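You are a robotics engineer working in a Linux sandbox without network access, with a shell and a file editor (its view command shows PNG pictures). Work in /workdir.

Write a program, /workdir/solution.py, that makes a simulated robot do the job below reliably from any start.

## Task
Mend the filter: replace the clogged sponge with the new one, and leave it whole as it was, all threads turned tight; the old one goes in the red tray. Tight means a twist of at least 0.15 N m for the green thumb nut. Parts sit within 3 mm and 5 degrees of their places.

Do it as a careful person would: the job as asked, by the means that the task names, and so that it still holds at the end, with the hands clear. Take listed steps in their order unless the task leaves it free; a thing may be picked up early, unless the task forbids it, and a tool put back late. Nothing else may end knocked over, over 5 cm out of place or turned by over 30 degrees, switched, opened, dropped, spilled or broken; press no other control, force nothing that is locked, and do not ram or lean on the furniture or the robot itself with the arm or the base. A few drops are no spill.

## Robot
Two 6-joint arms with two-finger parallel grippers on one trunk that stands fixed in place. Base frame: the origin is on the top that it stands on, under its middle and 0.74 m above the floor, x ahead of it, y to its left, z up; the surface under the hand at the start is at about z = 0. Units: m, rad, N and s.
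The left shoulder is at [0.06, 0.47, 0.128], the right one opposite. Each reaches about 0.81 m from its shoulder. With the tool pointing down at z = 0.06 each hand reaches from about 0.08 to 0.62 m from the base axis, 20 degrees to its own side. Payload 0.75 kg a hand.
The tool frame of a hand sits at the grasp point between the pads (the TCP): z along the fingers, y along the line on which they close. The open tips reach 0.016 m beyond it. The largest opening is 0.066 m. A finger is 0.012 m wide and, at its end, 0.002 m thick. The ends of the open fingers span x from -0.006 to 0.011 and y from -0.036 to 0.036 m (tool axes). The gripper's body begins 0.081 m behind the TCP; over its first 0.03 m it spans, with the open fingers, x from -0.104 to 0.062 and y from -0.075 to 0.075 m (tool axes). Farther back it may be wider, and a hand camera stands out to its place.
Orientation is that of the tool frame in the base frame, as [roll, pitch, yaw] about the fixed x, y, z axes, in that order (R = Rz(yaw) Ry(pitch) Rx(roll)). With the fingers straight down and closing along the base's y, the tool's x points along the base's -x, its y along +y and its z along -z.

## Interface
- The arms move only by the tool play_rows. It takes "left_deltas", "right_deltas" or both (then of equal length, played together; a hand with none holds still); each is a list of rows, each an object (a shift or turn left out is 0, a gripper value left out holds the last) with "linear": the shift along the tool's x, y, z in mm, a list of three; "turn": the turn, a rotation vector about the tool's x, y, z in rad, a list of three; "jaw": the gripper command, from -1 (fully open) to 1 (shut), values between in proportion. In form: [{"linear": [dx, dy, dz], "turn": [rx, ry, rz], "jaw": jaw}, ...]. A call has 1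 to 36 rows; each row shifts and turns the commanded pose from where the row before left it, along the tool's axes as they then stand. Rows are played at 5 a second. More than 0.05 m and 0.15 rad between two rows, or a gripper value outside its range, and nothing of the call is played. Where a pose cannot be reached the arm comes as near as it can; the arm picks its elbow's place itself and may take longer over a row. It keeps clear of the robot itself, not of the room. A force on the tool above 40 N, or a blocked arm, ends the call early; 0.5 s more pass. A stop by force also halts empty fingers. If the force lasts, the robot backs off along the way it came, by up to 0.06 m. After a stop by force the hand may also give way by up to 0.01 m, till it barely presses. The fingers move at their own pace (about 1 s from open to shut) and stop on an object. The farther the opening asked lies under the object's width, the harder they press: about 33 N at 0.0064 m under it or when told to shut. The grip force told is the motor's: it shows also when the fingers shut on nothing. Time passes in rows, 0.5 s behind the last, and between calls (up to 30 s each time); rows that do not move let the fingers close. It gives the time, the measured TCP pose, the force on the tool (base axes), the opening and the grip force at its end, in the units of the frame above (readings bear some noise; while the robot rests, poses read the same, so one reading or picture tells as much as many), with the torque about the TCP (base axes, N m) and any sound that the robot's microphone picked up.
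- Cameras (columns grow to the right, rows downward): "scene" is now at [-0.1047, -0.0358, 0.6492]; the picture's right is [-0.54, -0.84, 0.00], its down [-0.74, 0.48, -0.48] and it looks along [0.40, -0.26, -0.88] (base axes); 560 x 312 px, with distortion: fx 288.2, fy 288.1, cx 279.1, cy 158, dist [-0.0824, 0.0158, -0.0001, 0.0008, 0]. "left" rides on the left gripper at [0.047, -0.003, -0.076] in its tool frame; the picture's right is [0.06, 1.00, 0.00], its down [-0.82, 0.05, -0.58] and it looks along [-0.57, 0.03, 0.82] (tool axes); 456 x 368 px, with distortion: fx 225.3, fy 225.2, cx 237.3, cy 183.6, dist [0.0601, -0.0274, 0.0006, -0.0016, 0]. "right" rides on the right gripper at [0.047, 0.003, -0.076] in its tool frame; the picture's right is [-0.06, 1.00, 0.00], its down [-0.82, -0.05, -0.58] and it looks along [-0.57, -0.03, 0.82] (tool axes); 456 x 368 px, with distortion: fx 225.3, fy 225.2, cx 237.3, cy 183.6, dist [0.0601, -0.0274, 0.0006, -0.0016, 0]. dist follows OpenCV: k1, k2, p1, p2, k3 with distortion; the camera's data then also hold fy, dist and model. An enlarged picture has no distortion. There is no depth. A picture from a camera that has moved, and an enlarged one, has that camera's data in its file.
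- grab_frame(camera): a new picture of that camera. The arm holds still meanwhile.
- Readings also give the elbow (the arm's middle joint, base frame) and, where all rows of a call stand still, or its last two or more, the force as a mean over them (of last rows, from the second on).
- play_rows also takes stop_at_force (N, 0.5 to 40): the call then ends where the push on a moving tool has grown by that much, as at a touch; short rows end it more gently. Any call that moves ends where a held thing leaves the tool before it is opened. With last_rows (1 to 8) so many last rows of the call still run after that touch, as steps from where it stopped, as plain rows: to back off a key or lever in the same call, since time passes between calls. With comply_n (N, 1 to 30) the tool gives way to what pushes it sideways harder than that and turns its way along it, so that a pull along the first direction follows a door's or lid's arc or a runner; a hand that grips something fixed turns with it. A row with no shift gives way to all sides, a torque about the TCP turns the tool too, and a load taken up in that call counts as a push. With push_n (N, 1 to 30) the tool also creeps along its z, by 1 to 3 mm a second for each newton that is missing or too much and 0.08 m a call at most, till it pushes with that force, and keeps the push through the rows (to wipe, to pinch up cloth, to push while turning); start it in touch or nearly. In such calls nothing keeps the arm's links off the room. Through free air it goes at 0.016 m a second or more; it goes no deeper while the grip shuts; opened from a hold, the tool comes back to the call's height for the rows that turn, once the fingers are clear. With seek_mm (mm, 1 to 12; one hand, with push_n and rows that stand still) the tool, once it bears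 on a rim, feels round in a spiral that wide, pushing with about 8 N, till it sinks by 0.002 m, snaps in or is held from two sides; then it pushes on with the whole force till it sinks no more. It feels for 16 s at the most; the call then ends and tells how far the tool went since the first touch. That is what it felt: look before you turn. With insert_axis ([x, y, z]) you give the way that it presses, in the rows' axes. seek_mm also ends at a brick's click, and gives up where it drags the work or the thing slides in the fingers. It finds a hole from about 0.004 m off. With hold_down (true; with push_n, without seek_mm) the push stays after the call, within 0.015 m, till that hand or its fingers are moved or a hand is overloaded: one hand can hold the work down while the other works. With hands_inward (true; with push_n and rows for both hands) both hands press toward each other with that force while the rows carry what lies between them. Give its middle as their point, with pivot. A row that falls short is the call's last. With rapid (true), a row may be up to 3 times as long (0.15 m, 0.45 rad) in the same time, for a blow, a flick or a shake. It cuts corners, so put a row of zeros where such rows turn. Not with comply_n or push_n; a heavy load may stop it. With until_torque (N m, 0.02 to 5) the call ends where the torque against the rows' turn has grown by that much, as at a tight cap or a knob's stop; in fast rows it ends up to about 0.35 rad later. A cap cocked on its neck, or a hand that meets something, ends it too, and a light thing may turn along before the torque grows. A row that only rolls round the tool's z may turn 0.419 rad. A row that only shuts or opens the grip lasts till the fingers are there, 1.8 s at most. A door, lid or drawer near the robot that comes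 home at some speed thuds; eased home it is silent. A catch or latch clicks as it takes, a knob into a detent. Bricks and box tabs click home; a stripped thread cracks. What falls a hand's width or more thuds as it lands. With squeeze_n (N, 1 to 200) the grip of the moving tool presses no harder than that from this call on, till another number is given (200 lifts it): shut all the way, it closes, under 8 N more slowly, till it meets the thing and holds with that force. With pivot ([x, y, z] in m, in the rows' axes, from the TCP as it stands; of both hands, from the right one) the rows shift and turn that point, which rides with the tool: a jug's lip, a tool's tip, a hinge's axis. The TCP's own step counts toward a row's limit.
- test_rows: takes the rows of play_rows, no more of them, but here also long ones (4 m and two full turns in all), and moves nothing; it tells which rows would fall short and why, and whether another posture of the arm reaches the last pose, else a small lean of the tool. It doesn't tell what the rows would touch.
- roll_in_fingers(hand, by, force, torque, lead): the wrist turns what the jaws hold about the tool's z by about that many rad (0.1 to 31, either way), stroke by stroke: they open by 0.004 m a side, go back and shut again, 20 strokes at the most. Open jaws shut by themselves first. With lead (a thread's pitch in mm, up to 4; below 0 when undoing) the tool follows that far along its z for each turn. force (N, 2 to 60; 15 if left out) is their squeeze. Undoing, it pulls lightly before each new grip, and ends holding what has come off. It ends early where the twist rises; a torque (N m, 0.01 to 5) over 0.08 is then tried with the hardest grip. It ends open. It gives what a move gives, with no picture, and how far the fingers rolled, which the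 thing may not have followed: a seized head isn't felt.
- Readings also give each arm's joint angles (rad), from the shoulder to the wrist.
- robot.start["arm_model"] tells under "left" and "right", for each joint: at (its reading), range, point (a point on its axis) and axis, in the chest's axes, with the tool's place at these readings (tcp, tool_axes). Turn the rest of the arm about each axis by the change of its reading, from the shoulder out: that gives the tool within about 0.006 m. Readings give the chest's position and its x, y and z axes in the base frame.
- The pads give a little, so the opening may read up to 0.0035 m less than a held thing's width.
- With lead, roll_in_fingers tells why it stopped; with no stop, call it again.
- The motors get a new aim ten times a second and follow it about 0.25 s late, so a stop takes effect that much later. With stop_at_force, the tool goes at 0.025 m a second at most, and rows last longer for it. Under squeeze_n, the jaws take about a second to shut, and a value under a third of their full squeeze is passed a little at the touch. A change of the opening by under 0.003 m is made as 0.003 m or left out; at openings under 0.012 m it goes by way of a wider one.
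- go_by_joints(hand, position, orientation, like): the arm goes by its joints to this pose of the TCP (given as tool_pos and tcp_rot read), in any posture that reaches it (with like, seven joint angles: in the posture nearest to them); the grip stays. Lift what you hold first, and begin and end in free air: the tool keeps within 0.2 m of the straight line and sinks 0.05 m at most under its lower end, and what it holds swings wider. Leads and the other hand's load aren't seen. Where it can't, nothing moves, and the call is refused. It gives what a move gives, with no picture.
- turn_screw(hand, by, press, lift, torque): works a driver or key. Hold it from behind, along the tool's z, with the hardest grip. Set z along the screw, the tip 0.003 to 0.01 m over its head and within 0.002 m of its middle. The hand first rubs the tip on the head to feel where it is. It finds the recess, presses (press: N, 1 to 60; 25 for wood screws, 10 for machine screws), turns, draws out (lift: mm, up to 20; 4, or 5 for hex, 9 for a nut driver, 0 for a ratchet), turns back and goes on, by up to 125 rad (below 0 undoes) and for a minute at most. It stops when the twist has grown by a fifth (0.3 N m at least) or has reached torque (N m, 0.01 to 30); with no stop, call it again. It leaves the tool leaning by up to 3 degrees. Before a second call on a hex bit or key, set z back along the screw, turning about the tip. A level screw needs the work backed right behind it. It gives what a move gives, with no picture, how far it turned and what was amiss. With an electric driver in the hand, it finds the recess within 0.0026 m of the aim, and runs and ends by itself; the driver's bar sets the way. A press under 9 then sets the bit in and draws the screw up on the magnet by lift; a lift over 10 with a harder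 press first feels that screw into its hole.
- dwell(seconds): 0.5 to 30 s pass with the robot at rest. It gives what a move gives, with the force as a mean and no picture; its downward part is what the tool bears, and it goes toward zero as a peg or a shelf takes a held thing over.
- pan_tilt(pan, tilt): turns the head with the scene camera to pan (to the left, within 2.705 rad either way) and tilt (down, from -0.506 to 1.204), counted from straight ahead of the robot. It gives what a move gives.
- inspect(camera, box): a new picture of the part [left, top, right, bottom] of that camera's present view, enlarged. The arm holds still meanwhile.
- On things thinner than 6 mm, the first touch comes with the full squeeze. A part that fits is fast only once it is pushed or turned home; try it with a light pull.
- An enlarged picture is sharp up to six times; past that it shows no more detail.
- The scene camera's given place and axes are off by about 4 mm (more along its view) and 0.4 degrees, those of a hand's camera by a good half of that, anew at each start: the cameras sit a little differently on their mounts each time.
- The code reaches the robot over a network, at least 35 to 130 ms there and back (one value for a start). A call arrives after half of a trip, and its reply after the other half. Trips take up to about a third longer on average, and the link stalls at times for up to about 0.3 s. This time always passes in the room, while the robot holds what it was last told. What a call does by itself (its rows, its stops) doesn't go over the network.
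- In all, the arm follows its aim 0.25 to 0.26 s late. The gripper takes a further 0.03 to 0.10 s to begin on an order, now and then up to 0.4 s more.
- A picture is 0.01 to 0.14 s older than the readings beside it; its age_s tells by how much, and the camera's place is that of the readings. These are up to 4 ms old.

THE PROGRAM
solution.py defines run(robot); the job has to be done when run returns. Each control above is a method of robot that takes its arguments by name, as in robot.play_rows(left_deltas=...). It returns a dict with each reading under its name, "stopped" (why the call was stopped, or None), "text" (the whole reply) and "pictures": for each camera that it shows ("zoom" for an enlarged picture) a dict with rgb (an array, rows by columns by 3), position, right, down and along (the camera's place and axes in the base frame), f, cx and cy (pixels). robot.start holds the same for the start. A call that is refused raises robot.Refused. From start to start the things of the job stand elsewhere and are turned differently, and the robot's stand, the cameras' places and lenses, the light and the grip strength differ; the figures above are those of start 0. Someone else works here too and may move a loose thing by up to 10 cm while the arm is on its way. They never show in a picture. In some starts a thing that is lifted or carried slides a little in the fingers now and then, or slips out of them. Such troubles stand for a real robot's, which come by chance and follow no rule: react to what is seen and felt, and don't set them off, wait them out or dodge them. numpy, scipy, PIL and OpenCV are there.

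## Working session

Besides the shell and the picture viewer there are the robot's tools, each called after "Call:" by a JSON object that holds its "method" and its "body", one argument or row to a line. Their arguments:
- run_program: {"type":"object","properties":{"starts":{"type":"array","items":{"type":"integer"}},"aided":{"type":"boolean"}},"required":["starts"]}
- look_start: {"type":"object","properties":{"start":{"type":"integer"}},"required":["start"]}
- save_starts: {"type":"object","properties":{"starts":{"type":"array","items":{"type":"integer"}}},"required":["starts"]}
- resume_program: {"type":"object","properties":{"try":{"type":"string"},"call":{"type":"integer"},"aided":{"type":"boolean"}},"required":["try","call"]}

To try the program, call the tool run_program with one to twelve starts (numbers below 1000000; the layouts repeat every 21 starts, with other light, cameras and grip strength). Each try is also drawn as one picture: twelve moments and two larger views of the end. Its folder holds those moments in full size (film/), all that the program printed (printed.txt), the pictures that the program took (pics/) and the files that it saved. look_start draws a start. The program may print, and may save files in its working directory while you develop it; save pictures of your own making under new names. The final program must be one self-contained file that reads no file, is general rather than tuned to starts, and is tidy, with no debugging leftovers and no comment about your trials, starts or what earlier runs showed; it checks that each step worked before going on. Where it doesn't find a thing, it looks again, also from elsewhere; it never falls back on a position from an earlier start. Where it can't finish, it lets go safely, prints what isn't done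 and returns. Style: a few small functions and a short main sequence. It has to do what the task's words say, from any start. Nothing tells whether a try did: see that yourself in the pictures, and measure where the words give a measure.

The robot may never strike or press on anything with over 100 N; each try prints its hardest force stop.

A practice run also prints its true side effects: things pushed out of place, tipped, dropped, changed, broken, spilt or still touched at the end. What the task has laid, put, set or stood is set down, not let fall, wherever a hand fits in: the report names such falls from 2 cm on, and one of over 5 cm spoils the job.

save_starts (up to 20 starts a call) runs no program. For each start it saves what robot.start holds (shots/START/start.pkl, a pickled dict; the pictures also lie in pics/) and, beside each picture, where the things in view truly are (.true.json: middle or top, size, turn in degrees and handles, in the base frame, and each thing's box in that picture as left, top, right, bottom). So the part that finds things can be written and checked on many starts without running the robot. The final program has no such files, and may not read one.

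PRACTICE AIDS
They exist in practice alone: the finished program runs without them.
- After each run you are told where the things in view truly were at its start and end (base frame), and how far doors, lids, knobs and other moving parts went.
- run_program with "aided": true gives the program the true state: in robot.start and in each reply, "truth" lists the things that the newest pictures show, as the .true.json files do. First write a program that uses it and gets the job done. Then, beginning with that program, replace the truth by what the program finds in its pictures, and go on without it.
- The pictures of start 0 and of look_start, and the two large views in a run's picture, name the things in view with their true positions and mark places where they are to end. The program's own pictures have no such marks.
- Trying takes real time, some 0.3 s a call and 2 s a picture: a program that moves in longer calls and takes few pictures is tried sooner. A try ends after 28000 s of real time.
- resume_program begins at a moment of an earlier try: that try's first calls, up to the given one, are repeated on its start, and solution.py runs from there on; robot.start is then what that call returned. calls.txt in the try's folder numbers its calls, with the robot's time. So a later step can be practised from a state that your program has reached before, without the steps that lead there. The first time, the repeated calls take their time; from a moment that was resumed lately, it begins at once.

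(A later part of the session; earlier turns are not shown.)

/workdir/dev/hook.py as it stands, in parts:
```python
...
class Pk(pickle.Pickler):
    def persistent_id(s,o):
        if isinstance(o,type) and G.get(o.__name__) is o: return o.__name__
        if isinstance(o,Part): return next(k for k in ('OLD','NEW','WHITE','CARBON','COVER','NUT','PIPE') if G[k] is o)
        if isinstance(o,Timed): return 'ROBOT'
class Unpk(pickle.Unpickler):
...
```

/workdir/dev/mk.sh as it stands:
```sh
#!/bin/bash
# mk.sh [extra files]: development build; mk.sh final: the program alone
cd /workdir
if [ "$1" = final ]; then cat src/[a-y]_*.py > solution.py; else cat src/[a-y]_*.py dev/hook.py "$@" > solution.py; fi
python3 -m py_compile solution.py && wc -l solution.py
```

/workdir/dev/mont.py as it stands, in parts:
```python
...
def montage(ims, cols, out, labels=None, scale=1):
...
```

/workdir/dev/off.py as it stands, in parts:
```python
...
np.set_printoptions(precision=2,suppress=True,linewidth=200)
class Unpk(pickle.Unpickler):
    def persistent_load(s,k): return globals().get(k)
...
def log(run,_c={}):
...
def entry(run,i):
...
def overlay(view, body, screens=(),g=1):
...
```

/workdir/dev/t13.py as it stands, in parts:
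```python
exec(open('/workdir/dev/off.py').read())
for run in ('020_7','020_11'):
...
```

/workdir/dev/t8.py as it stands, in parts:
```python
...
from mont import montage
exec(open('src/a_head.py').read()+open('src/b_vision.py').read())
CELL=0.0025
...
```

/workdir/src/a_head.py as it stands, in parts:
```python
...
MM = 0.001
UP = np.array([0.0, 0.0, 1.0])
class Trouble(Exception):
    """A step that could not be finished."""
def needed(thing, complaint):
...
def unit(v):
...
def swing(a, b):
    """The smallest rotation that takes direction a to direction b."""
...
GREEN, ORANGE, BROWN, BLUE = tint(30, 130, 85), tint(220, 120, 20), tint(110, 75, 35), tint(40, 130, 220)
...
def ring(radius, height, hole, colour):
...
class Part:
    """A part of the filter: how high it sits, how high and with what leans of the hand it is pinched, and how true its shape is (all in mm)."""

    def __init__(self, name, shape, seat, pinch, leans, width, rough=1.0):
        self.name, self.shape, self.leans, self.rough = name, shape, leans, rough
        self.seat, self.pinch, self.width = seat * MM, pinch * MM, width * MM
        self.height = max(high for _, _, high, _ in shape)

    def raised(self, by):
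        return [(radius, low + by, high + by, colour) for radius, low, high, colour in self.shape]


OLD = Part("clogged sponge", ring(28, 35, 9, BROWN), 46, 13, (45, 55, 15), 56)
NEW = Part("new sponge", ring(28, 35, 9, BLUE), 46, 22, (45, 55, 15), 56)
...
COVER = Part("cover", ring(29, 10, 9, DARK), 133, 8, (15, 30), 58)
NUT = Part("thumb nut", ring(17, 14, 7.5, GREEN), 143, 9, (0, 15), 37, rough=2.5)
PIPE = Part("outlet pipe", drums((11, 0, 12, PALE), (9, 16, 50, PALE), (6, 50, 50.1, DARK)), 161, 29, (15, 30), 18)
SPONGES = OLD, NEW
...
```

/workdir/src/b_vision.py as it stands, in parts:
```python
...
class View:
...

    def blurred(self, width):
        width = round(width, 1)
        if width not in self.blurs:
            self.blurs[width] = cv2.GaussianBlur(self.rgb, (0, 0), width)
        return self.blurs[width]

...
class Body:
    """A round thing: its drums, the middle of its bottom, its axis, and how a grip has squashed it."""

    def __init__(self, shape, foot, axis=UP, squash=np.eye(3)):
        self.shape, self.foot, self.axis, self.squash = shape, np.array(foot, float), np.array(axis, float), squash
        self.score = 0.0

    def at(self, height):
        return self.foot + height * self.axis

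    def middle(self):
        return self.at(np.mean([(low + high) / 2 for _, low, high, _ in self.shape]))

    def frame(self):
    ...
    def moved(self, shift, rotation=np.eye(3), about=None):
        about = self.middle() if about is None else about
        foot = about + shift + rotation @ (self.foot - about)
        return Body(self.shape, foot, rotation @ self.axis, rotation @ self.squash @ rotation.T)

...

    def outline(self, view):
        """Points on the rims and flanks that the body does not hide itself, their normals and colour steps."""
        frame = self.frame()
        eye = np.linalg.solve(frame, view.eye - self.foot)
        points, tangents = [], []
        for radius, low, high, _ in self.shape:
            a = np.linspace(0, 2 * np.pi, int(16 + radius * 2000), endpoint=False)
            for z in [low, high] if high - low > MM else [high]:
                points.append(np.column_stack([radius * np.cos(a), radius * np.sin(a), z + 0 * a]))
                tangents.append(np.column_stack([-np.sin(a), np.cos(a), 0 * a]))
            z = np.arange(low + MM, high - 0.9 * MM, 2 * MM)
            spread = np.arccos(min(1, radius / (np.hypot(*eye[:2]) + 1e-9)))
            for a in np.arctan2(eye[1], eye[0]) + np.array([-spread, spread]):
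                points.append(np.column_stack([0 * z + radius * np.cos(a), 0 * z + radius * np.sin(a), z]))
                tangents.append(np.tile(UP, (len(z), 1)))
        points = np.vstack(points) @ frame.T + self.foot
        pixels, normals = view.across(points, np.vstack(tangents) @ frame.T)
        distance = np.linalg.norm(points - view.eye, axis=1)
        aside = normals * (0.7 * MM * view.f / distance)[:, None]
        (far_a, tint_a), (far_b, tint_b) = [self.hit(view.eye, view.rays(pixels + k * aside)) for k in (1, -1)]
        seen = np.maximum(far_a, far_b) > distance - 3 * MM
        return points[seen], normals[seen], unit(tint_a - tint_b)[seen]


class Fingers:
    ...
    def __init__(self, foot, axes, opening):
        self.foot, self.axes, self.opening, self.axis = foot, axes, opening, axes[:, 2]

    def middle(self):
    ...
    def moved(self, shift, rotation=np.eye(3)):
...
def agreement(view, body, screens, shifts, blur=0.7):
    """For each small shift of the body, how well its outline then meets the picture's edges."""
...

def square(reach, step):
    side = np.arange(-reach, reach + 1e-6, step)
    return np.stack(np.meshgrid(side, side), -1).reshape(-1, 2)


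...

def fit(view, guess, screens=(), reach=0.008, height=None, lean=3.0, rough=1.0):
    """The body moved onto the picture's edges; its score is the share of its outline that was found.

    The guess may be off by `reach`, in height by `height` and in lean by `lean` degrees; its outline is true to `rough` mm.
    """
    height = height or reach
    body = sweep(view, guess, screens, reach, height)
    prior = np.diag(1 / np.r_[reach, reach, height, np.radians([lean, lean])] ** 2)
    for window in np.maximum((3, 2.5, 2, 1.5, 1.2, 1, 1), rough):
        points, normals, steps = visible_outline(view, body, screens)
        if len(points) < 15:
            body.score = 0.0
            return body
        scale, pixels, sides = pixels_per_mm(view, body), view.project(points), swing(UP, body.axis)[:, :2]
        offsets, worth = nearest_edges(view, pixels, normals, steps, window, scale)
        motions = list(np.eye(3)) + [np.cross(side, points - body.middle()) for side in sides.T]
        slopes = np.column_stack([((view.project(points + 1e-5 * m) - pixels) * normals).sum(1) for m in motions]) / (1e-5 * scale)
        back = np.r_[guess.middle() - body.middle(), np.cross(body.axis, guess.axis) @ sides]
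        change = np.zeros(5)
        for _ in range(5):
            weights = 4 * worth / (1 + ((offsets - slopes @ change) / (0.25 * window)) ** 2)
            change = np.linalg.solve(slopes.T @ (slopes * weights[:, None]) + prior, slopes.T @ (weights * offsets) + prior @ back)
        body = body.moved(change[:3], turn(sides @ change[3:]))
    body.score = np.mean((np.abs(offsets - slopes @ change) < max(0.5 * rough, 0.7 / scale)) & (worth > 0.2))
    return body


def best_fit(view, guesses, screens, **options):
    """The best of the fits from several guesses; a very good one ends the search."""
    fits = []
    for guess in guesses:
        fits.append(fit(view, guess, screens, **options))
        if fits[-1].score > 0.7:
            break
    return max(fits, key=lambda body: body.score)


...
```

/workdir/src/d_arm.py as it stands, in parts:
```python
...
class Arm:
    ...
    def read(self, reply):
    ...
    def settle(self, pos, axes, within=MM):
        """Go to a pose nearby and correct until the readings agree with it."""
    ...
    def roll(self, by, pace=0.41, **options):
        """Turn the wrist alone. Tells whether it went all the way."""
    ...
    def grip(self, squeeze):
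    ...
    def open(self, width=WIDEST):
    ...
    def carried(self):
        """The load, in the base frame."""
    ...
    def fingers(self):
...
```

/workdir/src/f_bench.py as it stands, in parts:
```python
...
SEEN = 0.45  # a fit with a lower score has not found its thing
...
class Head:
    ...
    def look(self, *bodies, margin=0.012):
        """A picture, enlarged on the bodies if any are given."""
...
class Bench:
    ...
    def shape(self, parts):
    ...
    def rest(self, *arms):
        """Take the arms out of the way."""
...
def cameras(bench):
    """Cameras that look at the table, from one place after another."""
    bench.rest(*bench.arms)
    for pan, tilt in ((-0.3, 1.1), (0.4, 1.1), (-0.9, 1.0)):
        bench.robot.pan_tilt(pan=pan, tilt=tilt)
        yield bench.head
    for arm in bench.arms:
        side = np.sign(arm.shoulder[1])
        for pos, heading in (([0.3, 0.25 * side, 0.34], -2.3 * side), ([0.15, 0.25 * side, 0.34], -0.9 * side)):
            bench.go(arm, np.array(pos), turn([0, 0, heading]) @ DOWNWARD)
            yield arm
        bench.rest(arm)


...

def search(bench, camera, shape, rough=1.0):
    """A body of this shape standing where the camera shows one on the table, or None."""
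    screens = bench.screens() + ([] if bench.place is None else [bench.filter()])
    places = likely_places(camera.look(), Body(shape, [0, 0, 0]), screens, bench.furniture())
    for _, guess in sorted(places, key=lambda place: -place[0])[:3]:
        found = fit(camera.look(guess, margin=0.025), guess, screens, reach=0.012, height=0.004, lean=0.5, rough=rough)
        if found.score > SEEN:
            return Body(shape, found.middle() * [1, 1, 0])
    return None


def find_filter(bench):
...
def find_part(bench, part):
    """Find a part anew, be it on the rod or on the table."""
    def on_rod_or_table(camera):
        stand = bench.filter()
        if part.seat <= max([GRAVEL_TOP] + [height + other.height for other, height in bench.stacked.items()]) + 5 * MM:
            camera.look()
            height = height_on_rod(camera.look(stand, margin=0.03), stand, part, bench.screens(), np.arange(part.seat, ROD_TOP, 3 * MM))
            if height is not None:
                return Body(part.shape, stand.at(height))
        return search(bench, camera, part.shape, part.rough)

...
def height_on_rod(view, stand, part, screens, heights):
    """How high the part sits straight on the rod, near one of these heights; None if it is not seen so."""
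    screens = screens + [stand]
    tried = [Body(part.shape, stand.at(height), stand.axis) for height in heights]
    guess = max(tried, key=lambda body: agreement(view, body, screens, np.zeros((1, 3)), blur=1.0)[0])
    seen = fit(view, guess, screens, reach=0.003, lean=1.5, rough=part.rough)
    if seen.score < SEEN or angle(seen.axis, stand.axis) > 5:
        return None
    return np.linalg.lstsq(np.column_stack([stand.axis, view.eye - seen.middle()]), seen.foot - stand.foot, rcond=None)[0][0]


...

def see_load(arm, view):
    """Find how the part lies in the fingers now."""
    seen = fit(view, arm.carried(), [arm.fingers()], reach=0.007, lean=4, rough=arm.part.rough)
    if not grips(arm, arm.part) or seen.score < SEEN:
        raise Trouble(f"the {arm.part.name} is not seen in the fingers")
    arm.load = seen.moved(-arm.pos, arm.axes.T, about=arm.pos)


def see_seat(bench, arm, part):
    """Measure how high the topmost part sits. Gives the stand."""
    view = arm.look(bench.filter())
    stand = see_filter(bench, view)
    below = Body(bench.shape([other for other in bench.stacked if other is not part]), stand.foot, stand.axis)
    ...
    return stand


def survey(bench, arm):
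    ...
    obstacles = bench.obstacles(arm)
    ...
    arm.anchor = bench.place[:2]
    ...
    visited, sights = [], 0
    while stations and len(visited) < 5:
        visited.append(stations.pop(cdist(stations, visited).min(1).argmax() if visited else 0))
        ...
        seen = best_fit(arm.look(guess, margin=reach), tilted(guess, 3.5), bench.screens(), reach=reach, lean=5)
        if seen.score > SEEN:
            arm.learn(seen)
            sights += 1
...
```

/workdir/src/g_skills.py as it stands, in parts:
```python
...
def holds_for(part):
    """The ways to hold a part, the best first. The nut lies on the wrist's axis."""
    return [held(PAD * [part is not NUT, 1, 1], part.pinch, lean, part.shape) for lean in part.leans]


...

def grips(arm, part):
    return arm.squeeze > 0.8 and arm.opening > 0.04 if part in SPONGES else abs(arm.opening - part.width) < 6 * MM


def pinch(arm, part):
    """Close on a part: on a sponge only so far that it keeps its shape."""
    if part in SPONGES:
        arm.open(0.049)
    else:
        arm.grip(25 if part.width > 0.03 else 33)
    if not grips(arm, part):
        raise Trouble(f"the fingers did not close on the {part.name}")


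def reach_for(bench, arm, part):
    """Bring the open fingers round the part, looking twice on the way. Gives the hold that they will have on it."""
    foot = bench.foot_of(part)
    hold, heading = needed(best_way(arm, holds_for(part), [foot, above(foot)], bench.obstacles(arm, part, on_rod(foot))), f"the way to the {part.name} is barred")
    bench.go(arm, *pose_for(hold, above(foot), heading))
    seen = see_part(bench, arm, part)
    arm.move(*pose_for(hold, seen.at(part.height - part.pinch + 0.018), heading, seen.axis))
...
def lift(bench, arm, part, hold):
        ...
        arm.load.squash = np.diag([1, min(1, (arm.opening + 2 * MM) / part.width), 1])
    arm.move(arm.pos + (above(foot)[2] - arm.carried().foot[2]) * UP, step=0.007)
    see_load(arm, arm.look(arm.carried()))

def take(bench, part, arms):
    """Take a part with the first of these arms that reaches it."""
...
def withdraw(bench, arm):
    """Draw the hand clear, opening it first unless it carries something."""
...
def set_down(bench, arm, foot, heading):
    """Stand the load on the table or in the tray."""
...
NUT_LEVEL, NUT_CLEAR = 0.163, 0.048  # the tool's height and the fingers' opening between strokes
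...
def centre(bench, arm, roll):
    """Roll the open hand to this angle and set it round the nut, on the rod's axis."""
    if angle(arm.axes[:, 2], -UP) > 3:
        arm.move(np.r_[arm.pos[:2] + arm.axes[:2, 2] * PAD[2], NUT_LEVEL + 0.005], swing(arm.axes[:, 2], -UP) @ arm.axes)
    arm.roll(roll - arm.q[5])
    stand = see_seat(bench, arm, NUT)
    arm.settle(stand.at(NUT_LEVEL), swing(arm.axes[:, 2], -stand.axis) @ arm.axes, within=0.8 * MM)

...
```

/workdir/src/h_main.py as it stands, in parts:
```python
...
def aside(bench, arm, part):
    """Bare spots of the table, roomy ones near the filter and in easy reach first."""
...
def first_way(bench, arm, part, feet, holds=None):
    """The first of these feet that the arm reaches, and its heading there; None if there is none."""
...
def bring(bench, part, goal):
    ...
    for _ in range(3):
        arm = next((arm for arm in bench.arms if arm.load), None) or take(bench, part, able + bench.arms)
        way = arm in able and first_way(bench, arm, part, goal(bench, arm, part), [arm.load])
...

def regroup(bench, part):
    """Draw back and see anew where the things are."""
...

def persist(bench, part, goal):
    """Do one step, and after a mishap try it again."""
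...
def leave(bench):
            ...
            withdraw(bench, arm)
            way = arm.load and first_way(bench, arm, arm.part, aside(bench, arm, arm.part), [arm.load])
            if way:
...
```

```bash
cd /workdir; cat > dev/sub.py <<'EOF'
def sub(p,old,new,n=1):
    p='/workdir/'+p; s=open(p).read(); assert s.count(old)==n,(p,old,s.count(old)); open(p,'w').write(s.replace(old,new))
def cut(p,start,end,new):
    p='/workdir/'+p; s=open(p).read(); assert s.count(start)==1,(p,start,s.count(start)); i=s.index(start); j=s.index(end,i+1) if end else len(s); open(p,'w').write(s[:i]+new+s[j:])
EOF
python3 - <<'EOF'
exec(open('/workdir/dev/sub.py').read())
a,b,f='src/a_head.py','src/b_vision.py','src/f_bench.py'
sub(a,'''how high it sits, how high and with what leans of the hand it is pinched, and how true its shape is (all in mm)."""''','''how high it sits, how high and with what leans of the hand it is pinched, and how wide it is there (mm, degrees)."""''')
sub(a,', width, rough=1.0):\n        self.name, self.shape, self.leans, self.rough = name, shape, leans, rough',', width):\n        self.name, self.shape, self.leans = name, shape, leans')
sub(a,'ring(17, 14, 7.5, GREEN), 143, 9, (0, 15), 37, rough=2.5)','ring(17, 14, 7.1, GREEN), 143, 9, (0, 15), 35)')
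sub(b,'''its axis, and how a grip has squashed it."""

    def __init__(self, shape, foot, axis=UP, squash=np.eye(3)):
        self.shape, self.foot, self.axis, self.squash = shape, np.array(foot, float), np.array(axis, float), squash
        self.score = 0.0''','''its axis, how a grip has squashed it, and the phase of its lobes if it has any."""

    def __init__(self, shape, foot, axis=UP, squash=np.eye(3), lobes=None):
        self.shape, self.foot, self.axis = shape, np.array(foot, float), np.array(axis, float)
        self.squash, self.lobes, self.score = squash, lobes, 0.0''')
sub(b,'rotation @ self.squash @ rotation.T)','rotation @ self.squash @ rotation.T, self.lobes)')
cut(b,'            a = np.linspace(0, 2 * np.pi, int(16 + radius * 2000)','        points = np.vstack(points) @ frame.T','''            around, along = self.rim(np.linspace(0, 2 * np.pi, int(16 + radius * 2000), endpoint=False))
            for z in [low, high] if high - low > MM else [high]:
                points.append(radius * around + z * UP)
                tangents.append(along)
            z = np.arange(low + MM, high - 0.9 * MM, 2 * MM)
            spread = np.arccos(min(1, radius / (np.hypot(*eye[:2]) + 1e-9)))
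            for flank in self.rim(np.arctan2(eye[1], eye[0]) + np.array([-spread, spread]))[0]:
                points.append(radius * flank + z[:, None] * UP)
                tangents.append(np.tile(UP, (len(z), 1)))
''')
sub(b,'''    def outline(self, view):
        """Points on the rims''','''    def rim(self, a):
        """Points at these angles on a rim of radius 1, and the tangents there."""
        around, along = np.column_stack([np.cos(a), np.sin(a), 0 * a]), np.column_stack([-np.sin(a), np.cos(a), 0 * a])
        wave = 0j if self.lobes is None else 0.06 * np.exp(1j * (8 * a[:, None] - self.lobes))
        return around * (1 + wave.real), along - 8 * wave.imag * around

    def outline(self, view):
        """Points on the rims''')
sub(b,'height=None, lean=3.0, rough=1.0):','height=None, lean=3.0):')
sub(b,' degrees; its outline is true to `rough` mm.',' degrees.')
sub(b,'''np.maximum((3, 2.5, 2, 1.5, 1.2, 1, 1), rough):
''','''(3, 2.5, 2, 1.5, 1.2, 1, 1):
        if guess.shape is NUT.shape and 2 <= window < 3:
            body = best_of(view, [Body(body.shape, body.foot, body.axis, lobes=phase) for phase in np.arange(20) * np.pi / 10], screens, 0.4)
''')
sub(b,'max(0.5 * rough, 0.7 / scale)','max(0.5, 0.7 / scale)')
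sub(b,'def square(','''def best_of(view, bodies, screens, blur):
    return max(bodies, key=lambda body: agreement(view, body, screens, np.zeros((1, 3)), blur)[0])


def square(''')
sub(b,'''        self.foot, self.axes, self.opening, self.axis = foot, axes, opening, axes[:, 2]
''','''        self.foot, self.axes, self.opening, self.axis, self.shape = foot, axes, opening, axes[:, 2], None
''')
sub(b,'fits[-1].score > 0.7','fits[-1].score > 0.65')
sub(f,'shape, rough=1.0):','shape):'); sub(f,', rough=rough',''); sub(f,'part.shape, part.rough)','part.shape)')
sub(f,', rough=part.rough','',2); sub(f,', rough=arm.part.rough','')
sub(f,'''    tried = [Body(part.shape, stand.at(height), stand.axis) for height in heights]
    guess = max(tried, key=lambda body: agreement(view, body, screens, np.zeros((1, 3)), blur=1.0)[0])
''','''    guess = best_of(view, [Body(part.shape, stand.at(height), stand.axis) for height in heights], screens, 1.0)
''')
sub('dev/hook.py',"        if isinstance(o,Timed)","        if o is NUT.shape: return 'NUTSHAPE'\n        if isinstance(o,Timed)")
sub('dev/hook.py',"class Unpk","NUTSHAPE=NUT.shape; Body.lobes=None\nclass Unpk")
sub('dev/off.py',"class Unpk","NUTSHAPE=NUT.shape; Body.lobes=None\nclass Unpk")
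EOF
cat > dev/t14.py <<'EOF'
exec(open('/workdir/dev/off.py').read())
ims=[]
for i,e in enumerate(log('020_11')):
    g=e['guess']
    if not(getattr(g,'shape',None) and len(g.shape)==2 and abs(g.shape[0][0]-.017)<1e-4): continue
    v,g,s,b,kw=entry('020_11',i); kw.pop('rough',0); g.shape=NUT.shape; t=time.time()
    n=fit(v,g,s,**kw); print(i,e['tag'],b.middle()*1000,'->',f'{n.score:.2f}',n.middle()*1000,np.degrees(n.axis[:2]),f'{time.time()-t:.1f}')
    ims.append(overlay(v,n,s,.8))
montage(ims[-4:],4,'pics/m.png',list('abcd'),.85)
EOF
python3 dev/t14.py
```

```text
31 height_on_rod 0.89 [ 170.8  -150.05  153.98] -> 0.68 [ 170.86 -149.79  154.92] [-0.1   0.62] 0.1
34 height_on_rod 0.89 [ 174.63 -146.7   157.67] -> 0.86 [ 174.67 -147.76  156.43] [0.43 0.18] 0.1
37 height_on_rod 0.88 [ 175.22 -141.75  158.9 ] -> 0.90 [ 175.23 -143.32  156.95] [ 0.15 -0.28] 0.1
40 height_on_rod 0.83 [ 175.33 -141.04  160.46] -> 0.80 [ 175.46 -142.59  158.24] [-0.39 -0.05] 0.1
43 height_on_rod 0.91 [ 177.39 -141.59  160.74] -> 0.74 [ 177.54 -142.56  159.52] [ 0.22 -0.3 ] 0.1
46 height_on_rod 0.86 [ 180.65 -136.15  162.88] -> 0.85 [ 180.75 -137.77  160.66] [-0.17 -0.14] 0.1
49 height_on_rod 0.85 [ 179.55 -134.75  163.94] -> 0.90 [ 179.56 -136.3   161.82] [0.26 0.03] 0.1
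52 height_on_rod 0.85 [ 181.76 -130.39  165.56] -> 0.77 [ 181.65 -131.62  163.51] [-0.79  0.78] 0.1
55 height_on_rod 0.88 [ 181.77 -130.52  164.97] -> 0.82 [ 181.86 -131.89  163.37] [ 0.26 -0.33] 0.1
61 see_load 0.75 [ 183.03 -132.39  213.42] -> 0.74 [ 182.89 -133.72  215.68] [-0.23  0.72] 0.1
62 see_load 0.77 [ 170.32 -263.72   77.74] -> 0.72 [ 169.61 -264.64   80.16] [0.93 3.36] 0.1
63 see_part 0.81 [ 169.92 -265.29    6.75] -> 0.89 [ 169.01 -266.02   10.06] [-0.05 -0.13] 0.1
```

```bash
cd /workdir; python3 - <<'EOF'
exec(open('/workdir/dev/sub.py').read())
f,g,h='src/f_bench.py','src/g_skills.py','src/h_main.py'
cut(f,'def see_load(','def see_seat(','''def see_load(arm, view):
    """Find how the part lies in the fingers now. Tells whether it was seen there."""
    load = arm.carried()
    seen = best_fit(view, [load.moved(slid * load.axis) for slid in (0, -0.008, 0.008, -0.016)], [arm.fingers()], reach=0.007, lean=4)
    if seen.score > SEEN:
        arm.load = seen.moved(-arm.pos, arm.axes.T, about=arm.pos)
    return seen.score > SEEN


''')
sub(f,'while stations and len(visited) < 5:','while stations and len(visited) < min(5, sights + 2):')
sub(f,'''        if seen.score > SEEN:
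            arm.learn''','''        if seen.score > SEEN + 0.1:
            arm.learn''')
cut(g,'def grips(','def reach_for(','''def grips(arm, part):
    return abs(arm.opening - part.width) < (0.016 if part in SPONGES else 0.006)


def pinch(arm, part):
    """Close on a part: lightly on a sponge, and on the new one only so far that its hole stays open."""
    if part is NEW:
        arm.open(0.052)
    else:
        arm.grip({OLD: 3, PIPE: 33}.get(part, 25))
    if not grips(arm, part):
        raise Trouble(f"the fingers did not close on the {part.name}")


def check_load(arm, view):
    if not (grips(arm, arm.part) and see_load(arm, view)):
        raise Trouble(f"the {arm.part.name} is not seen in the fingers")


''')
sub(g,'''step=0.007)
    see_load(arm, arm.look(arm.carried()))''','''step=0.007)
    check_load(arm, arm.look(arm.carried(), margin=0.02))''')
sub(g,'''        see_load(arm, view)
        stand =''','''        check_load(arm, view)
        stand =''')
sub(g,'''    arm.roll(roll - arm.q[5])
    stand = see_seat(bench, arm, NUT)
    arm.settle(stand.at(NUT_LEVEL), swing(arm.axes[:, 2], -stand.axis) @ arm.axes, within=0.8 * MM)''','''    stands = []
    for side in (roll - np.pi * np.sign(roll), roll):
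        arm.roll(side - arm.q[5])
        stands.append(see_seat(bench, arm, NUT))
    place, axis = np.mean([(stand.at(NUT_LEVEL), stand.axis) for stand in stands], 0)
    arm.settle(place, swing(arm.axes[:, 2], -unit(axis)) @ arm.axes, within=0.8 * MM)''')
sub(g,"on the rod's axis.","on the rod's axis as seen from two sides.")
cut(h,'def regroup(','def persist(','''def put_away(bench, arm):
    """Put down what the hand still holds."""
    if arm.load:
        way = first_way(bench, arm, arm.part, aside(bench, arm, arm.part), [arm.load])
        set_down(bench, arm, *needed(way, f"there is no place to put down the {arm.part.name}"))


def regroup(bench, part):
    """Draw back, empty the hands and see anew where the things are."""
    for arm in bench.arms:
        withdraw(bench, arm)
    bench.stacked.pop(part, None)
    bench.loose.pop(part, None)
    find_filter(bench)
    for arm in bench.arms:
        put_away(bench, arm)
    if part not in bench.loose:
        find_part(bench, part)


''')
cut(h,'''            way = arm.load and first_way''','            bench.rest(arm)','''            put_away(bench, arm)
''')
sub(h,'''        arm = next((arm for arm in bench.arms if arm.load), None) or take(bench, part, able + bench.arms)''','''        arm = take(bench, part, able + bench.arms)''')
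EOF
echo "RESUME='/workdir/runs/020_start11/state294.pkl'" > dev/x3.py; dev/mk.sh dev/x3.py
cat > dev/tr.sh <<'EOF'
#!/bin/bash
# tr.sh [run glob] : condensed trace of the last run
cd /workdir; d=$(ls -d runs/${1:-*} | tail -1); echo $d; cat $d/printed.txt | tail -8 | cut -c1-300
grep -vE "${2:-fit#[0-9]+ (see_filter|height_on_rod) 0\.[6-9]|settled}" $d/trace.txt | sed -E 's/ +/ /g; s/\[ /[/g; s/; the commanded pose is now the measured one//' | cut -c1-150
EOF
chmod +x dev/tr.sh
```

```text
1413 solution.py
```

Call:
{"method": "resume_program", "body": {
  "try": "020_start11",
  "call": 294,
  "aided": true
}}

```text
start 11: the program ran to its end; ended at 902 s after 301 calls; force stops 0; side effects: none; picture: runs/024_start11/film.png
truly, at the start (base frame, m): filter stand middle [0.171, -0.148, 0.086], turned -150.0 degrees; green gravel basket middle [0.171, -0.148, 0.033], turned -150.0 degrees; new sponge middle [0.087, -0.107, 0.018], turned -118.0 degrees; white ring basket middle [0.171, -0.148, 0.094], turned -150.0 degrees; orange carbon basket middle [0.171, -0.148, 0.12], turned -150.0 degrees; filter cover middle [0.171, -0.148, 0.138], turned -150.0 degrees; green thumb nut middle [0.171, -0.148, 0.15], turned -150.0 degrees; outlet pipe middle [0.171, -0.148, 0.186], turned -150.0 degrees; clogged sponge middle [0.171, -0.148, 0.063], turned -150.0 degrees; tower scrap top [0.136, 0.169, 0.004], turned -74.0 degrees; leaflet middle [0.401, -0.412, 0.133], turned -79.0 degrees
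truly, at the end (base frame, m): filter stand middle [0.174, -0.114, 0.086], turned -150.0 degrees; green gravel basket middle [0.173, -0.115, 0.033], turned -150.0 degrees; new sponge middle [0.174, -0.114, 0.063], turned 131.0 degrees; white ring basket middle [0.174, -0.113, 0.094], turned -159.0 degrees; orange carbon basket middle [0.174, -0.114, 0.12], turned -150.0 degrees; filter cover middle [0.174, -0.114, 0.138], turned -150.0 degrees; green thumb nut middle [0.174, -0.114, 0.15], turned 13.0 degrees; outlet pipe middle [0.174, -0.114, 0.186], turned 139.0 degrees; clogged sponge middle [0.134, 0.163, 0.022], turned 116.0 degrees; tower scrap top [0.136, 0.169, 0.004], turned -74.0 degrees; leaflet middle [0.401, -0.412, 0.133], turned -79.0 degrees
```

```bash
cd /workdir; dev/tr.sh | head -150
```

```text
runs/024_start11
 294 ==== STEP 5 clogged sponge tray
 294 take clogged sponge t=0/1
 297 TRUTH filsta[184, -133, 86]y-110t0 clospo[184, -134, 64]y-110t0
 299 fit#2 see_filter 0.58 moved [-0. -0.3 -0.7] lean [0.3 -0.1] foot [183.8 -132.4 -0.7]
 299 fit#3 see_filter 0.58 moved [-2. 1. -0.1] lean [0.5 -0.7] foot [181.3 -130.5 -0.8]
 299 TRUTH filsta[184, -133, 86]y-110t0 clospo[184, -134, 64]y-110t0
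 301 pinch 0.0502 1.6 pos [187.2 -131.7 67.8] F [-0.5 -0.9 0.4] tz -0.05
 301 lift right clogged sponge t=476/15
 303 fit#4 best_fit 0.80 moved [-3.1 0.9 -7. ] lean [0.7 -0.3] foot [179.9 -128.2 198. ]
 303 load [14.5 -1.3 26.3] [-40.2 -0.2] 0.0492 2.9
 303 TRUTH filsta[183, -130, 86]y-106t0 clospo[184, -129, 216]y-104t1
 303 set_down right [134. 164.7 7. ] 0.873 t=482/23
 306 fit#5 best_fit 0.73 moved [-2.5 0.3 -0.2] lean [1. 0.7] foot [130.5 163. 66.4]
 306 load [15.7 0.9 25.4] [-40.5 -0.3] 0.0492 2.8
 306 TRUTH filsta[183, -130, 86]y-106t0 clospo[131, 161, 84]y116t1
 309 lowered [-0.5 0.7 -1.6] pos [129.8 159.7 34.5] F [0.8 -8.3 1.4] tz -0.02
 312 fit#6 see_part 0.46 moved [-0.7 -0.9 -3.8] lean [0.3 0.4] foot [133.2 163.7 3.2]
 312 TRUTH filsta[183, -130, 86]y-106t0 clospo[134, 163, 22]y116t0
 312 check_tray t=503/41
 316 ==== STEP 6 new sponge rod
 316 take new sponge t=517/48
 319 fit#7 see_part 0.95 moved [0.4 6.1 -0.5] lean [-0.1 0. ] foot [85.6 -105.4 -0.5]
 319 TRUTH filsta[183, -130, 86]y-106t0 newspo[87, -107, 18]y-118t0
 321 fit#8 see_part 0.92 moved [-0.2 0.4 -0.4] lean [-0.3 -0.2] foot [85.5 -105. -0.4]
 321 TRUTH filsta[183, -130, 86]y-106t0 newspo[87, -107, 18]y-118t0
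 324 >> ['stopped in row 1 (right hand): the held thing left the tool']
 324 pinch 0.0518 0.9 pos [80.6 -106.1 31.2] F [-0.5 -0.5 0. ] tz -0.02
 324 lift right new sponge t=533/57
 326 fit#9 best_fit 0.78 moved [1.4 0.7 -0.4] lean [-0.6 -1.3] foot [87.3 -104.9 66.3]
 326 load [16.8 0.5 27.4] [-39.6 -0.7] 0.0517 0.9
 326 TRUTH filsta[183, -130, 86]y-106t0 newspo[87, -107, 84]y-117t1
 326 slip_on right [182.2 -131.6 46. ] 5.41 t=536/60
 328 fit#10 best_fit 0.85 moved [-0.6 0.9 0.2] lean [0.7 -0.4] foot [180.1 -130.9 209. ]
 328 load [17.5 0.4 26.5] [-39.6 -0.2] 0.0517 0.9
 328 TRUTH filsta[183, -130, 86]y-106t0 newspo[180, -130, 227]y173t2
 334 fit#13 best_fit 0.85 moved [0.2 0.3 0.1] lean [0.3 -0. ] foot [179.8 -128.3 190.8]
 334 load [17.6 0.7 26.4] [-39.7 0. ] 0.0517 0.9
 334 TRUTH filsta[183, -130, 86]y-106t0 newspo[180, -128, 209]y173t1
 337 lowered [0.4 -1.6 -1.2] pos [177.1 -127.1 76.3] F [1.3 2.9 2.5] tz -0.07
 340 fit#17 see_filter 0.54 moved [0.3 -0.6 0. ] lean [0.1 0.7] foot [180.9 -131.4 -0.7]
 340 seat 45.4
 340 TRUTH filsta[183, -130, 86]y-106t0 newspo[182, -131, 64]y175t0
 342 ==== STEP 7 white basket rod
 342 take white basket t=564/86
 344 fit#19 see_part 0.96 moved [-0.3 -0.2 -0.5] lean [-0.1 -0. ] foot [318.9 -130.8 -0.5]
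 344 TRUTH filsta[183, -130, 86]y-106t0 rinbas[321, -131, 13]y160t0
 346 fit#20 see_part 0.96 moved [0.2 0.1 -0.3] lean [-0.1 -0. ] foot [319.2 -130.7 -0.3]
 346 TRUTH filsta[183, -130, 86]y-106t0 rinbas[321, -131, 13]y160t0
 349 pinch 0.0551 22.8 pos [319. -131.4 25.6] F [1.7 2. 0.4] tz -0.05
 349 lift right white basket t=575/92
 351 fit#21 best_fit 0.83 moved [0. 0.6 -0.7] lean [0.2 0.7] foot [318.6 -131.3 61.8]
 351 load [6.6 0.2 25.2] [-14.7 0.8] 0.0551 22.6
 351 TRUTH filsta[183, -130, 86]y-106t0 rinbas[320, -132, 75]y160t0
 351 slip_on right [181.2 -130.1 81. ] 1.22 t=578/95
 353 fit#22 best_fit 0.88 moved [0.7 0.4 -0.3] lean [0.7 -0.3] foot [183.1 -130.2 204.5]
 353 load [6. 0.3 25.7] [-14.5 -0.6] 0.055 21.8
 353 TRUTH filsta[183, -130, 86]y-106t0 rinbas[184, -131, 217]y-114t0
 358 fit#25 best_fit 0.88 moved [0.1 0.3 -0. ] lean [-0.7 -1.2] foot [180.4 -134.6 192. ]
 358 load [5.7 0.2 25.7] [-14.5 -0.5] 0.055 22.6
 358 TRUTH filsta[183, -130, 86]y-106t0 rinbas[181, -135, 205]y-114t1
 365 lowered [0.2 1.6 -0.6] pos [180.9 -131.9 108.5] F [2.6 3.1 3.9] tz 0.01
 368 seat 81.7
 368 TRUTH filsta[183, -131, 86]y-107t0 rinbas[183, -131, 94]y-115t0
 370 ==== STEP 8 orange basket rod
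 370 take orange basket t=609/127
 372 fit#31 see_part 0.93 moved [-0.2 -0. -0.1] lean [-0.1 -0.1] foot [125.4 -11.1 -0.1]
 372 TRUTH filsta[183, -131, 86]y-107t0 carbas[126, -12, 13]y-99t0
 374 fit#32 see_part 0.92 moved [-0.1 0.1 -0. ] lean [-0.2 -0.2] foot [125.5 -11. -0. ]
 374 TRUTH filsta[183, -131, 86]y-107t0 carbas[126, -12, 13]y-99t0
 377 pinch 0.055 22.5 pos [125.8 -11.8 24.8] F [0.5 -0.7 0.1] tz 0.01
 377 lift right orange basket t=619/133
 379 fit#33 best_fit 0.83 moved [0.7 0.7 -0.1] lean [-0.5 0.6] foot [127.5 -12.1 62.7]
 379 load [5.7 -0.7 24.8] [-15. 0.4] 0.055 22.4
 379 TRUTH filsta[183, -131, 86]y-107t0 carbas[128, -13, 76]y-99t0
 379 slip_on right [181.9 -130.9 107. ] 1.22 t=622/135
 381 fit#34 best_fit 0.90 moved [-0.3 0.1 0.2] lean [-0.3 -0.8] foot [183.1 -130.5 204.4]
 381 load [5.3 -0.4 24.7] [-14.3 0.5] 0.055 22.6
 381 TRUTH filsta[183, -131, 86]y-107t0 carbas[184, -131, 218]y-109t1
 385 fit#37 best_fit 0.86 moved [0.1 -0.1 0.3] lean [-0.2 -0.5] foot [182.6 -134.1 191.5]
 385 load [5.2 -0.6 24.5] [-14.2 0.6] 0.055 22.9
 385 TRUTH filsta[183, -131, 86]y-107t0 carbas[183, -135, 205]y-109t1
 389 lowered [-0.4 1. -1.1] pos [182.5 -130.6 133. ] F [0.4 -0.1 3.3] tz 0.0
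 392 seat 108.3
 392 TRUTH filsta[183, -131, 86]y-107t0 carbas[183, -130, 120]y-110t0
 394 ==== STEP 9 cover rod
 394 take cover t=643/156
 396 fit#43 see_part 0.87 moved [-0.3 -0. 0.4] lean [0. -0.1] foot [81.3 -217.9 0.4]
 396 TRUTH filsta[183, -131, 86]y-107t0 filcov[82, -218, 5]y-88t0
 398 fit#44 see_part 0.86 moved [-0.1 0.1 0.2] lean [-0. -0.1] foot [81.2 -217.8 0.2]
 398 TRUTH filsta[183, -131, 86]y-107t0 filcov[82, -218, 5]y-88t0
 400 pinch 0.057 22.4 pos [82.5 -217.4 19.3] F [0.6 -2.3 -0.3] tz -0.02
 400 lift right cover t=651/161
 402 fit#45 best_fit 0.88 moved [0.3 -0.5 -0.1] lean [-0. 0.3] foot [81.8 -217.2 63.9]
 402 load [5.1 -0.3 17.7] [-14.9 0.1] 0.057 22.6
 402 TRUTH filsta[183, -131, 86]y-107t0 filcov[83, -218, 68]y-88t0
 402 slip_on right [181.8 -130.9 133. ] 1.22 t=654/164
 404 fit#46 best_fit 0.80 moved [0.1 -0.1 -0.3] lean [-0.2 0. ] foot [181.4 -130.9 206.8]
 404 load [5.2 -0.5 17.9] [-15.1 0.1] 0.057 22.1
 404 TRUTH filsta[183, -131, 86]y-107t0 filcov[182, -131, 211]y-108t0
 408 fit#49 best_fit 0.76 moved [-0.4 0.2 0.1] lean [0.6 0.2] foot [183.5 -130.2 192. ]
 408 load [5.1 -0. 17.9] [-14.9 -0. ] 0.057 22.5
 408 TRUTH filsta[183, -131, 86]y-107t0 filcov[185, -130, 196]y-108t1
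 408 fit#51 see_filter 1.00 moved [0.3 0.6 1.1] lean [0.3 0.3] foot [182.1 -130.8 2. ]
 415 lowered [0. 0.8 0.7] pos [182.8 -129. 154.3] F [0.1 -0.1 6.5] tz 0.0
 418 seat 134.5
 418 TRUTH filsta[183, -131, 86]y-107t0 filcov[183, -130, 138]y-108t0
 420 ==== STEP 10 thumb nut rod
 420 take thumb nut t=677/185
 422 fit#55 see_part 0.54 moved [-1.1 -0.3 -0.7] lean [-0. -0.3] foot [168.9 -265.3 -0.7]
 422 TRUTH filsta[183, -131, 86]y-107t0 thunut[170, -267, 7]y39t0
 424 fit#56 see_part 0.94 moved [0.5 -0.6 -0.1] lean [-0.1 -0. ] foot [169.4 -265.9 -0.1]
 424 TRUTH filsta[183, -131, 86]y-107t0 thunut[170, -267, 7]y39t0
 429 pinch 0.035 22.6 pos [168.9 -265.6 18.3] F [0.9 2. -0.4] tz 0.03
 429 lift right thumb nut t=690/192
 431 fit#57 best_fit 0.73 moved [0.2 0.4 0.8] lean [0.8 -0.4] foot [167.5 -267. 65.2]
 431 load [-0.4 0.3 18.2] [-0.2 -0.7] 0.035 22.6
 431 TRUTH filsta[183, -131, 86]y-107t0 thunut[169, -268, 72]y39t0
 431 slip_on right [181.8 -131. 143. ] 1.22 t=693/195
 433 fit#58 best_fit 0.75 moved [0.4 0.1 0.1] lean [-1.1 0.7] foot [183.8 -131.6 207.9]
 433 load [-0.6 -0.2 18.1] [-0.3 0.3] 0.035 23.3
 433 TRUTH filsta[183, -131, 86]y-107t0 thunut[184, -132, 214]y68t1
 435 fit#61 best_fit 0.80 moved [0.3 -0. -0.4] lean [-0.3 -0. ] foot [181.9 -130.5 192.9]
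 435 load [-0.7 -0.5 18.5] [-0.1 0.5] 0.035 22.6
 435 TRUTH filsta[183, -131, 86]y-107t0 thunut[183, -131, 200]y69t0
 440 lowered [-0.5 -0.2 -1.4] pos [182.2 -130.4 172.7] F [-0.6 -0.7 3.6] tz 0.01
 441 screw_down right t=706/209
 443 seat 152.3
 443 TRUTH filsta[183, -131, 86]y-107t0 thunut[183, -131, 159]y65t0
 445 seat 152.2
 445 TRUTH filsta[183, -131, 86]y-107t0 thunut[183, -131, 159]y65t0
 451 pinch 0.0344 22.7 pos [182.3 -130.4 164.1] F [0.3 2.3 -0.5] tz 0.03
 452 bear 10 pos [182.4 -129.9 163.7] F [0.9 2.5 10.1] tz 0.02
 453 roll 5.400 True q 2.713 pos [182.1 -128.2 163. ] F [1.3 5.5 5.7] tz 0.05
 457 seat 150.7
 457 TRUTH filsta[182, -128, 86]y-110t0 thunut[182, -128, 158]y114t0
 459 seat 151.0
 459 TRUTH filsta[182, -128, 86]y-110t0 thunut[182, -128, 158]y114t0
 462 pinch 0.0343 22.5 pos [181.7 -127. 164.6] F [-0.8 0.2 -0.4] tz -0.03
 463 bear 10 pos [182.2 -125.4 164.9] F [0.7 0.5 11.4] tz -0.02
 464 roll 5.400 True q 2.696 pos [181. -125.4 163.9] F [0.3 0.1 0.1] tz 0.04
 468 seat 149.6
 468 TRUTH filsta[181, -127, 86]y-118t0 thunut[181, -127, 156]y167t0
 470 seat 149.8
 470 TRUTH filsta[181, -127, 86]y-118t0 thunut[181, -127, 156]y167t0
 472 pinch 0.035 22.9 pos [179.7 -126. 164.4] F [-1.5 -3.6 -1. ] tz -0.02
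 473 bear 10 pos [179. -123.9 164.3] F [-0.1 0.6 12.2] tz -0.06
 474 roll 5.400 True q 2.702 pos [179.2 -123.5 163. ] F [0.1 0.4 -0.6] tz 0.0
 478 seat 148.5
 478 TRUTH filsta[178, -125, 86]y-122t0 thunut[178, -125, 155]y-139t0
```

```bash
cd /workdir; dev/tr.sh | tail -n +151 | grep -vE "^ [0-9]+ seat" | uniq -f1 | cut -c1-125
```

```text
 480 TRUTH filsta[178, -125, 86]y-122t0 thunut[178, -125, 155]y-139t0
 482 pinch 0.0348 21.6 pos [177.6 -123.6 164.6] F [-0.7 -0.2 -0.2] tz -0.01
 483 bear 10 pos [177.5 -123.4 164.4] F [1.3 2.1 10.9] tz 0.01
 484 roll 5.400 True q 2.697 pos [176.6 -120.3 164. ] F [1.9 7.5 6.5] tz -0.03
 488 TRUTH filsta[179, -118, 86]y-133t0 thunut[179, -118, 154]y-83t0
 490 TRUTH filsta[179, -118, 86]y-133t0 thunut[179, -118, 154]y-74t0
 496 pinch 0.035 22.4 pos [178.1 -117.9 165.4] F [1. -0.4 0.2] tz 0.0
 497 bear 10 pos [178.1 -117.9 165.4] F [0.7 2.3 11.4] tz -0.01
 498 roll 5.400 True q 2.694 pos [177.8 -117. 163.9] F [0. 1.6 0.6] tz -0.01
 502 TRUTH filsta[177, -122, 86]y-133t0 thunut[177, -122, 153]y-24t0
 506 pinch 0.0342 22.3 pos [176.6 -120.5 164.6] F [0.9 3.3 1.5] tz -0.03
 507 bear 10 pos [176.6 -120.5 164.5] F [1.3 2. 11.3] tz 0.05
 508 roll 5.400 True q 2.689 pos [176.4 -119.7 164.1] F [0.9 1.6 0.1] tz -0.02
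 512 TRUTH filsta[176, -119, 86]y-138t0 thunut[176, -119, 151]y25t0
 517 pinch 0.0342 22.6 pos [175.8 -117.4 165. ] F [-1.1 0.4 0.5] tz -0.04
 518 bear 10 pos [176.2 -116.9 165.3] F [-0.4 1.8 11.7] tz -0.02
 519 roll 5.400 True q 2.684 pos [174.9 -115.6 164.6] F [0.2 4.4 4.5] tz 0.05
 523 TRUTH filsta[176, -113, 86]y-148t0 thunut[176, -113, 150]y79t0
 529 pinch 0.0349 22.2 pos [176.1 -111.5 164.6] F [1. 2.3 0.6] tz -0.01
 530 bear 10 pos [176.2 -111.9 164.5] F [0.8 2. 10.4] tz -0.02
 531 >> ['stopped in row 4 (right hand): the torque grew by the amount asked']
 531 roll 5.400 False q -1.504 pos [176.7 -111. 163.5] F [0.1 -0.7 -1. ] tz -0.14
 535 TRUTH filsta[174, -115, 86]y-150t0 thunut[174, -115, 150]y21t0
 543 pinch 0.034 22.2 pos [172.6 -114. 165.1] F [0.4 2.4 1.6] tz 0.01
 544 bear 18 pos [172.2 -114.3 164.7] F [0.3 -1.4 17.3] tz -0.03
 545 roll 0.015 True q -0.959 pos [172.2 -114.4 164.7] F [0.2 -2.4 14.1] tz 0.25
 546 roll 0.015 True q -0.949 pos [172.2 -114.4 164.7] F [0.3 -1.5 11.3] tz 0.23
 547 roll 0.015 True q -0.928 pos [172.2 -114.4 164.6] F [0. -1. 11.] tz 0.18
 548 roll 0.015 True q -0.922 pos [172.2 -114.4 164.6] F [-0.7 -1.3 11.1] tz 0.25
 549 roll 0.015 True q -0.907 pos [172.2 -114.3 164.6] F [-0.6 -1.2 12.7] tz 0.23
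 550 roll 0.015 True q -0.891 pos [172.2 -114.3 164.6] F [-1.7 0. 13.5] tz 0.24
 551 roll 0.015 True q -0.877 pos [172.4 -114.1 164.4] F [-0.5 -1.2 13.1] tz 0.27
 552 roll 0.015 True q -0.864 pos [172.4 -114.1 164.4] F [-0.2 -0.8 13.7] tz 0.28
 553 roll 0.015 True q -0.852 pos [172.4 -114. 164.4] F [-0.3 -0.8 13.2] tz 0.25
 554 roll 0.015 True q -0.837 pos [172.4 -114. 164.3] F [-0.9 -1.5 12.9] tz 0.27
 555 roll 0.015 True q -0.822 pos [172.4 -113.9 164.3] F [-0.3 -1.3 13.2] tz 0.28
 556 roll 0.015 True q -0.805 pos [172.4 -113.8 164.3] F [-0.5 -1. 13.8] tz 0.34
 557 roll -0.015 True q -0.804 pos [172.4 -113.9 164.2] F [-1.5 0.6 14.1] tz 0.04
 561 bear 6 pos [172.4 -113.9 164.2] F [-0.4 -2. 5.7] tz 0.02
 564 TRUTH filsta[174, -115, 86]y-150t0 thunut[174, -115, 150]y13t0
 566 ==== STEP 11 outlet pipe rod
 566 take outlet pipe t=857/470
 568 fit#121 see_part 0.89 moved [0.3 1.2 0.7] lean [-0.1 0. ] foot [246.2 -39.8 0.7]
 568 TRUTH filsta[174, -115, 86]y-150t0 outpip[246, -41, 25]y-127t0
 570 fit#122 see_part 0.89 moved [-0.1 0.1 0.5] lean [-0.1 0. ] foot [246.2 -39.7 0.5]
 570 TRUTH filsta[174, -115, 86]y-150t0 outpip[246, -41, 25]y-127t0
 572 pinch 0.0158 32.7 pos [245.8 -39.6 39.8] F [0. -1.1 0.2] tz -0.04
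 572 lift right outlet pipe t=868/476
 574 fit#123 best_fit 0.87 moved [0.8 0.7 0.4] lean [0.2 -0.1] foot [246.2 -38.8 63.5]
 574 load [10.5 -0.8 37.5] [-14.7 -0. ] 0.0158 32.9
 574 TRUTH filsta[174, -115, 86]y-150t0 outpip[246, -39, 88]y-119t0
 574 slip_on right [173.8 -115.2 161. ] 1.22 t=871/479
 576 fit#124 best_fit 0.89 moved [-0.3 0.8 0.1] lean [0.3 -0.1] foot [173.7 -113. 206.4]
 576 load [9.8 -0.2 37.6] [-14.7 -0.2] 0.0158 33.1
 576 TRUTH filsta[174, -115, 86]y-150t0 outpip[175, -113, 230]y141t0
 578 fit#127 best_fit 0.87 moved [0. -0.1 -0.1] lean [-0.3 -0.3] foot [172.8 -115.4 190.8]
 578 load [10. -0.3 37.6] [-14.7 -0.1] 0.0158 33.2
 578 TRUTH filsta[174, -115, 86]y-150t0 outpip[173, -115, 215]y140t1
 582 lowered [0.4 1.3 -1.8] pos [172.6 -114.6 207. ] F [0.6 0.9 3.9] tz -0.01
 583 nudge right -12.0 pos [172.8 -114.3 201.3] F [-0.3 -1.4 18. ] tz 0.0
 584 >> ['heard: snap']
 584 nudge right -8.9 pos [173.5 -112.3 200.5] F [-0.5 -2.8 27.5] tz 0.01
 585 nudge right -2.9 pos [173.6 -111.8 200.5] F [-1. -2.1 29.6] tz -0.03
 585 bear 32 pos [173.6 -111.8 200.5] F [-1. -2.1 29.6] tz -0.03
 586 nudge right 12.0 pos [172.8 -114.7 199.8] F [-2.7 -4.1 6.5] tz 0.03
 586 bear 6 pos [172.8 -114.7 199.8] F [-2.7 -4.1 6.5] tz 0.03
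 589 TRUTH filsta[174, -114, 86]y-150t0 outpip[174, -114, 186]y139t0
 591 leave t=893/508
 595 END t=902/512
```

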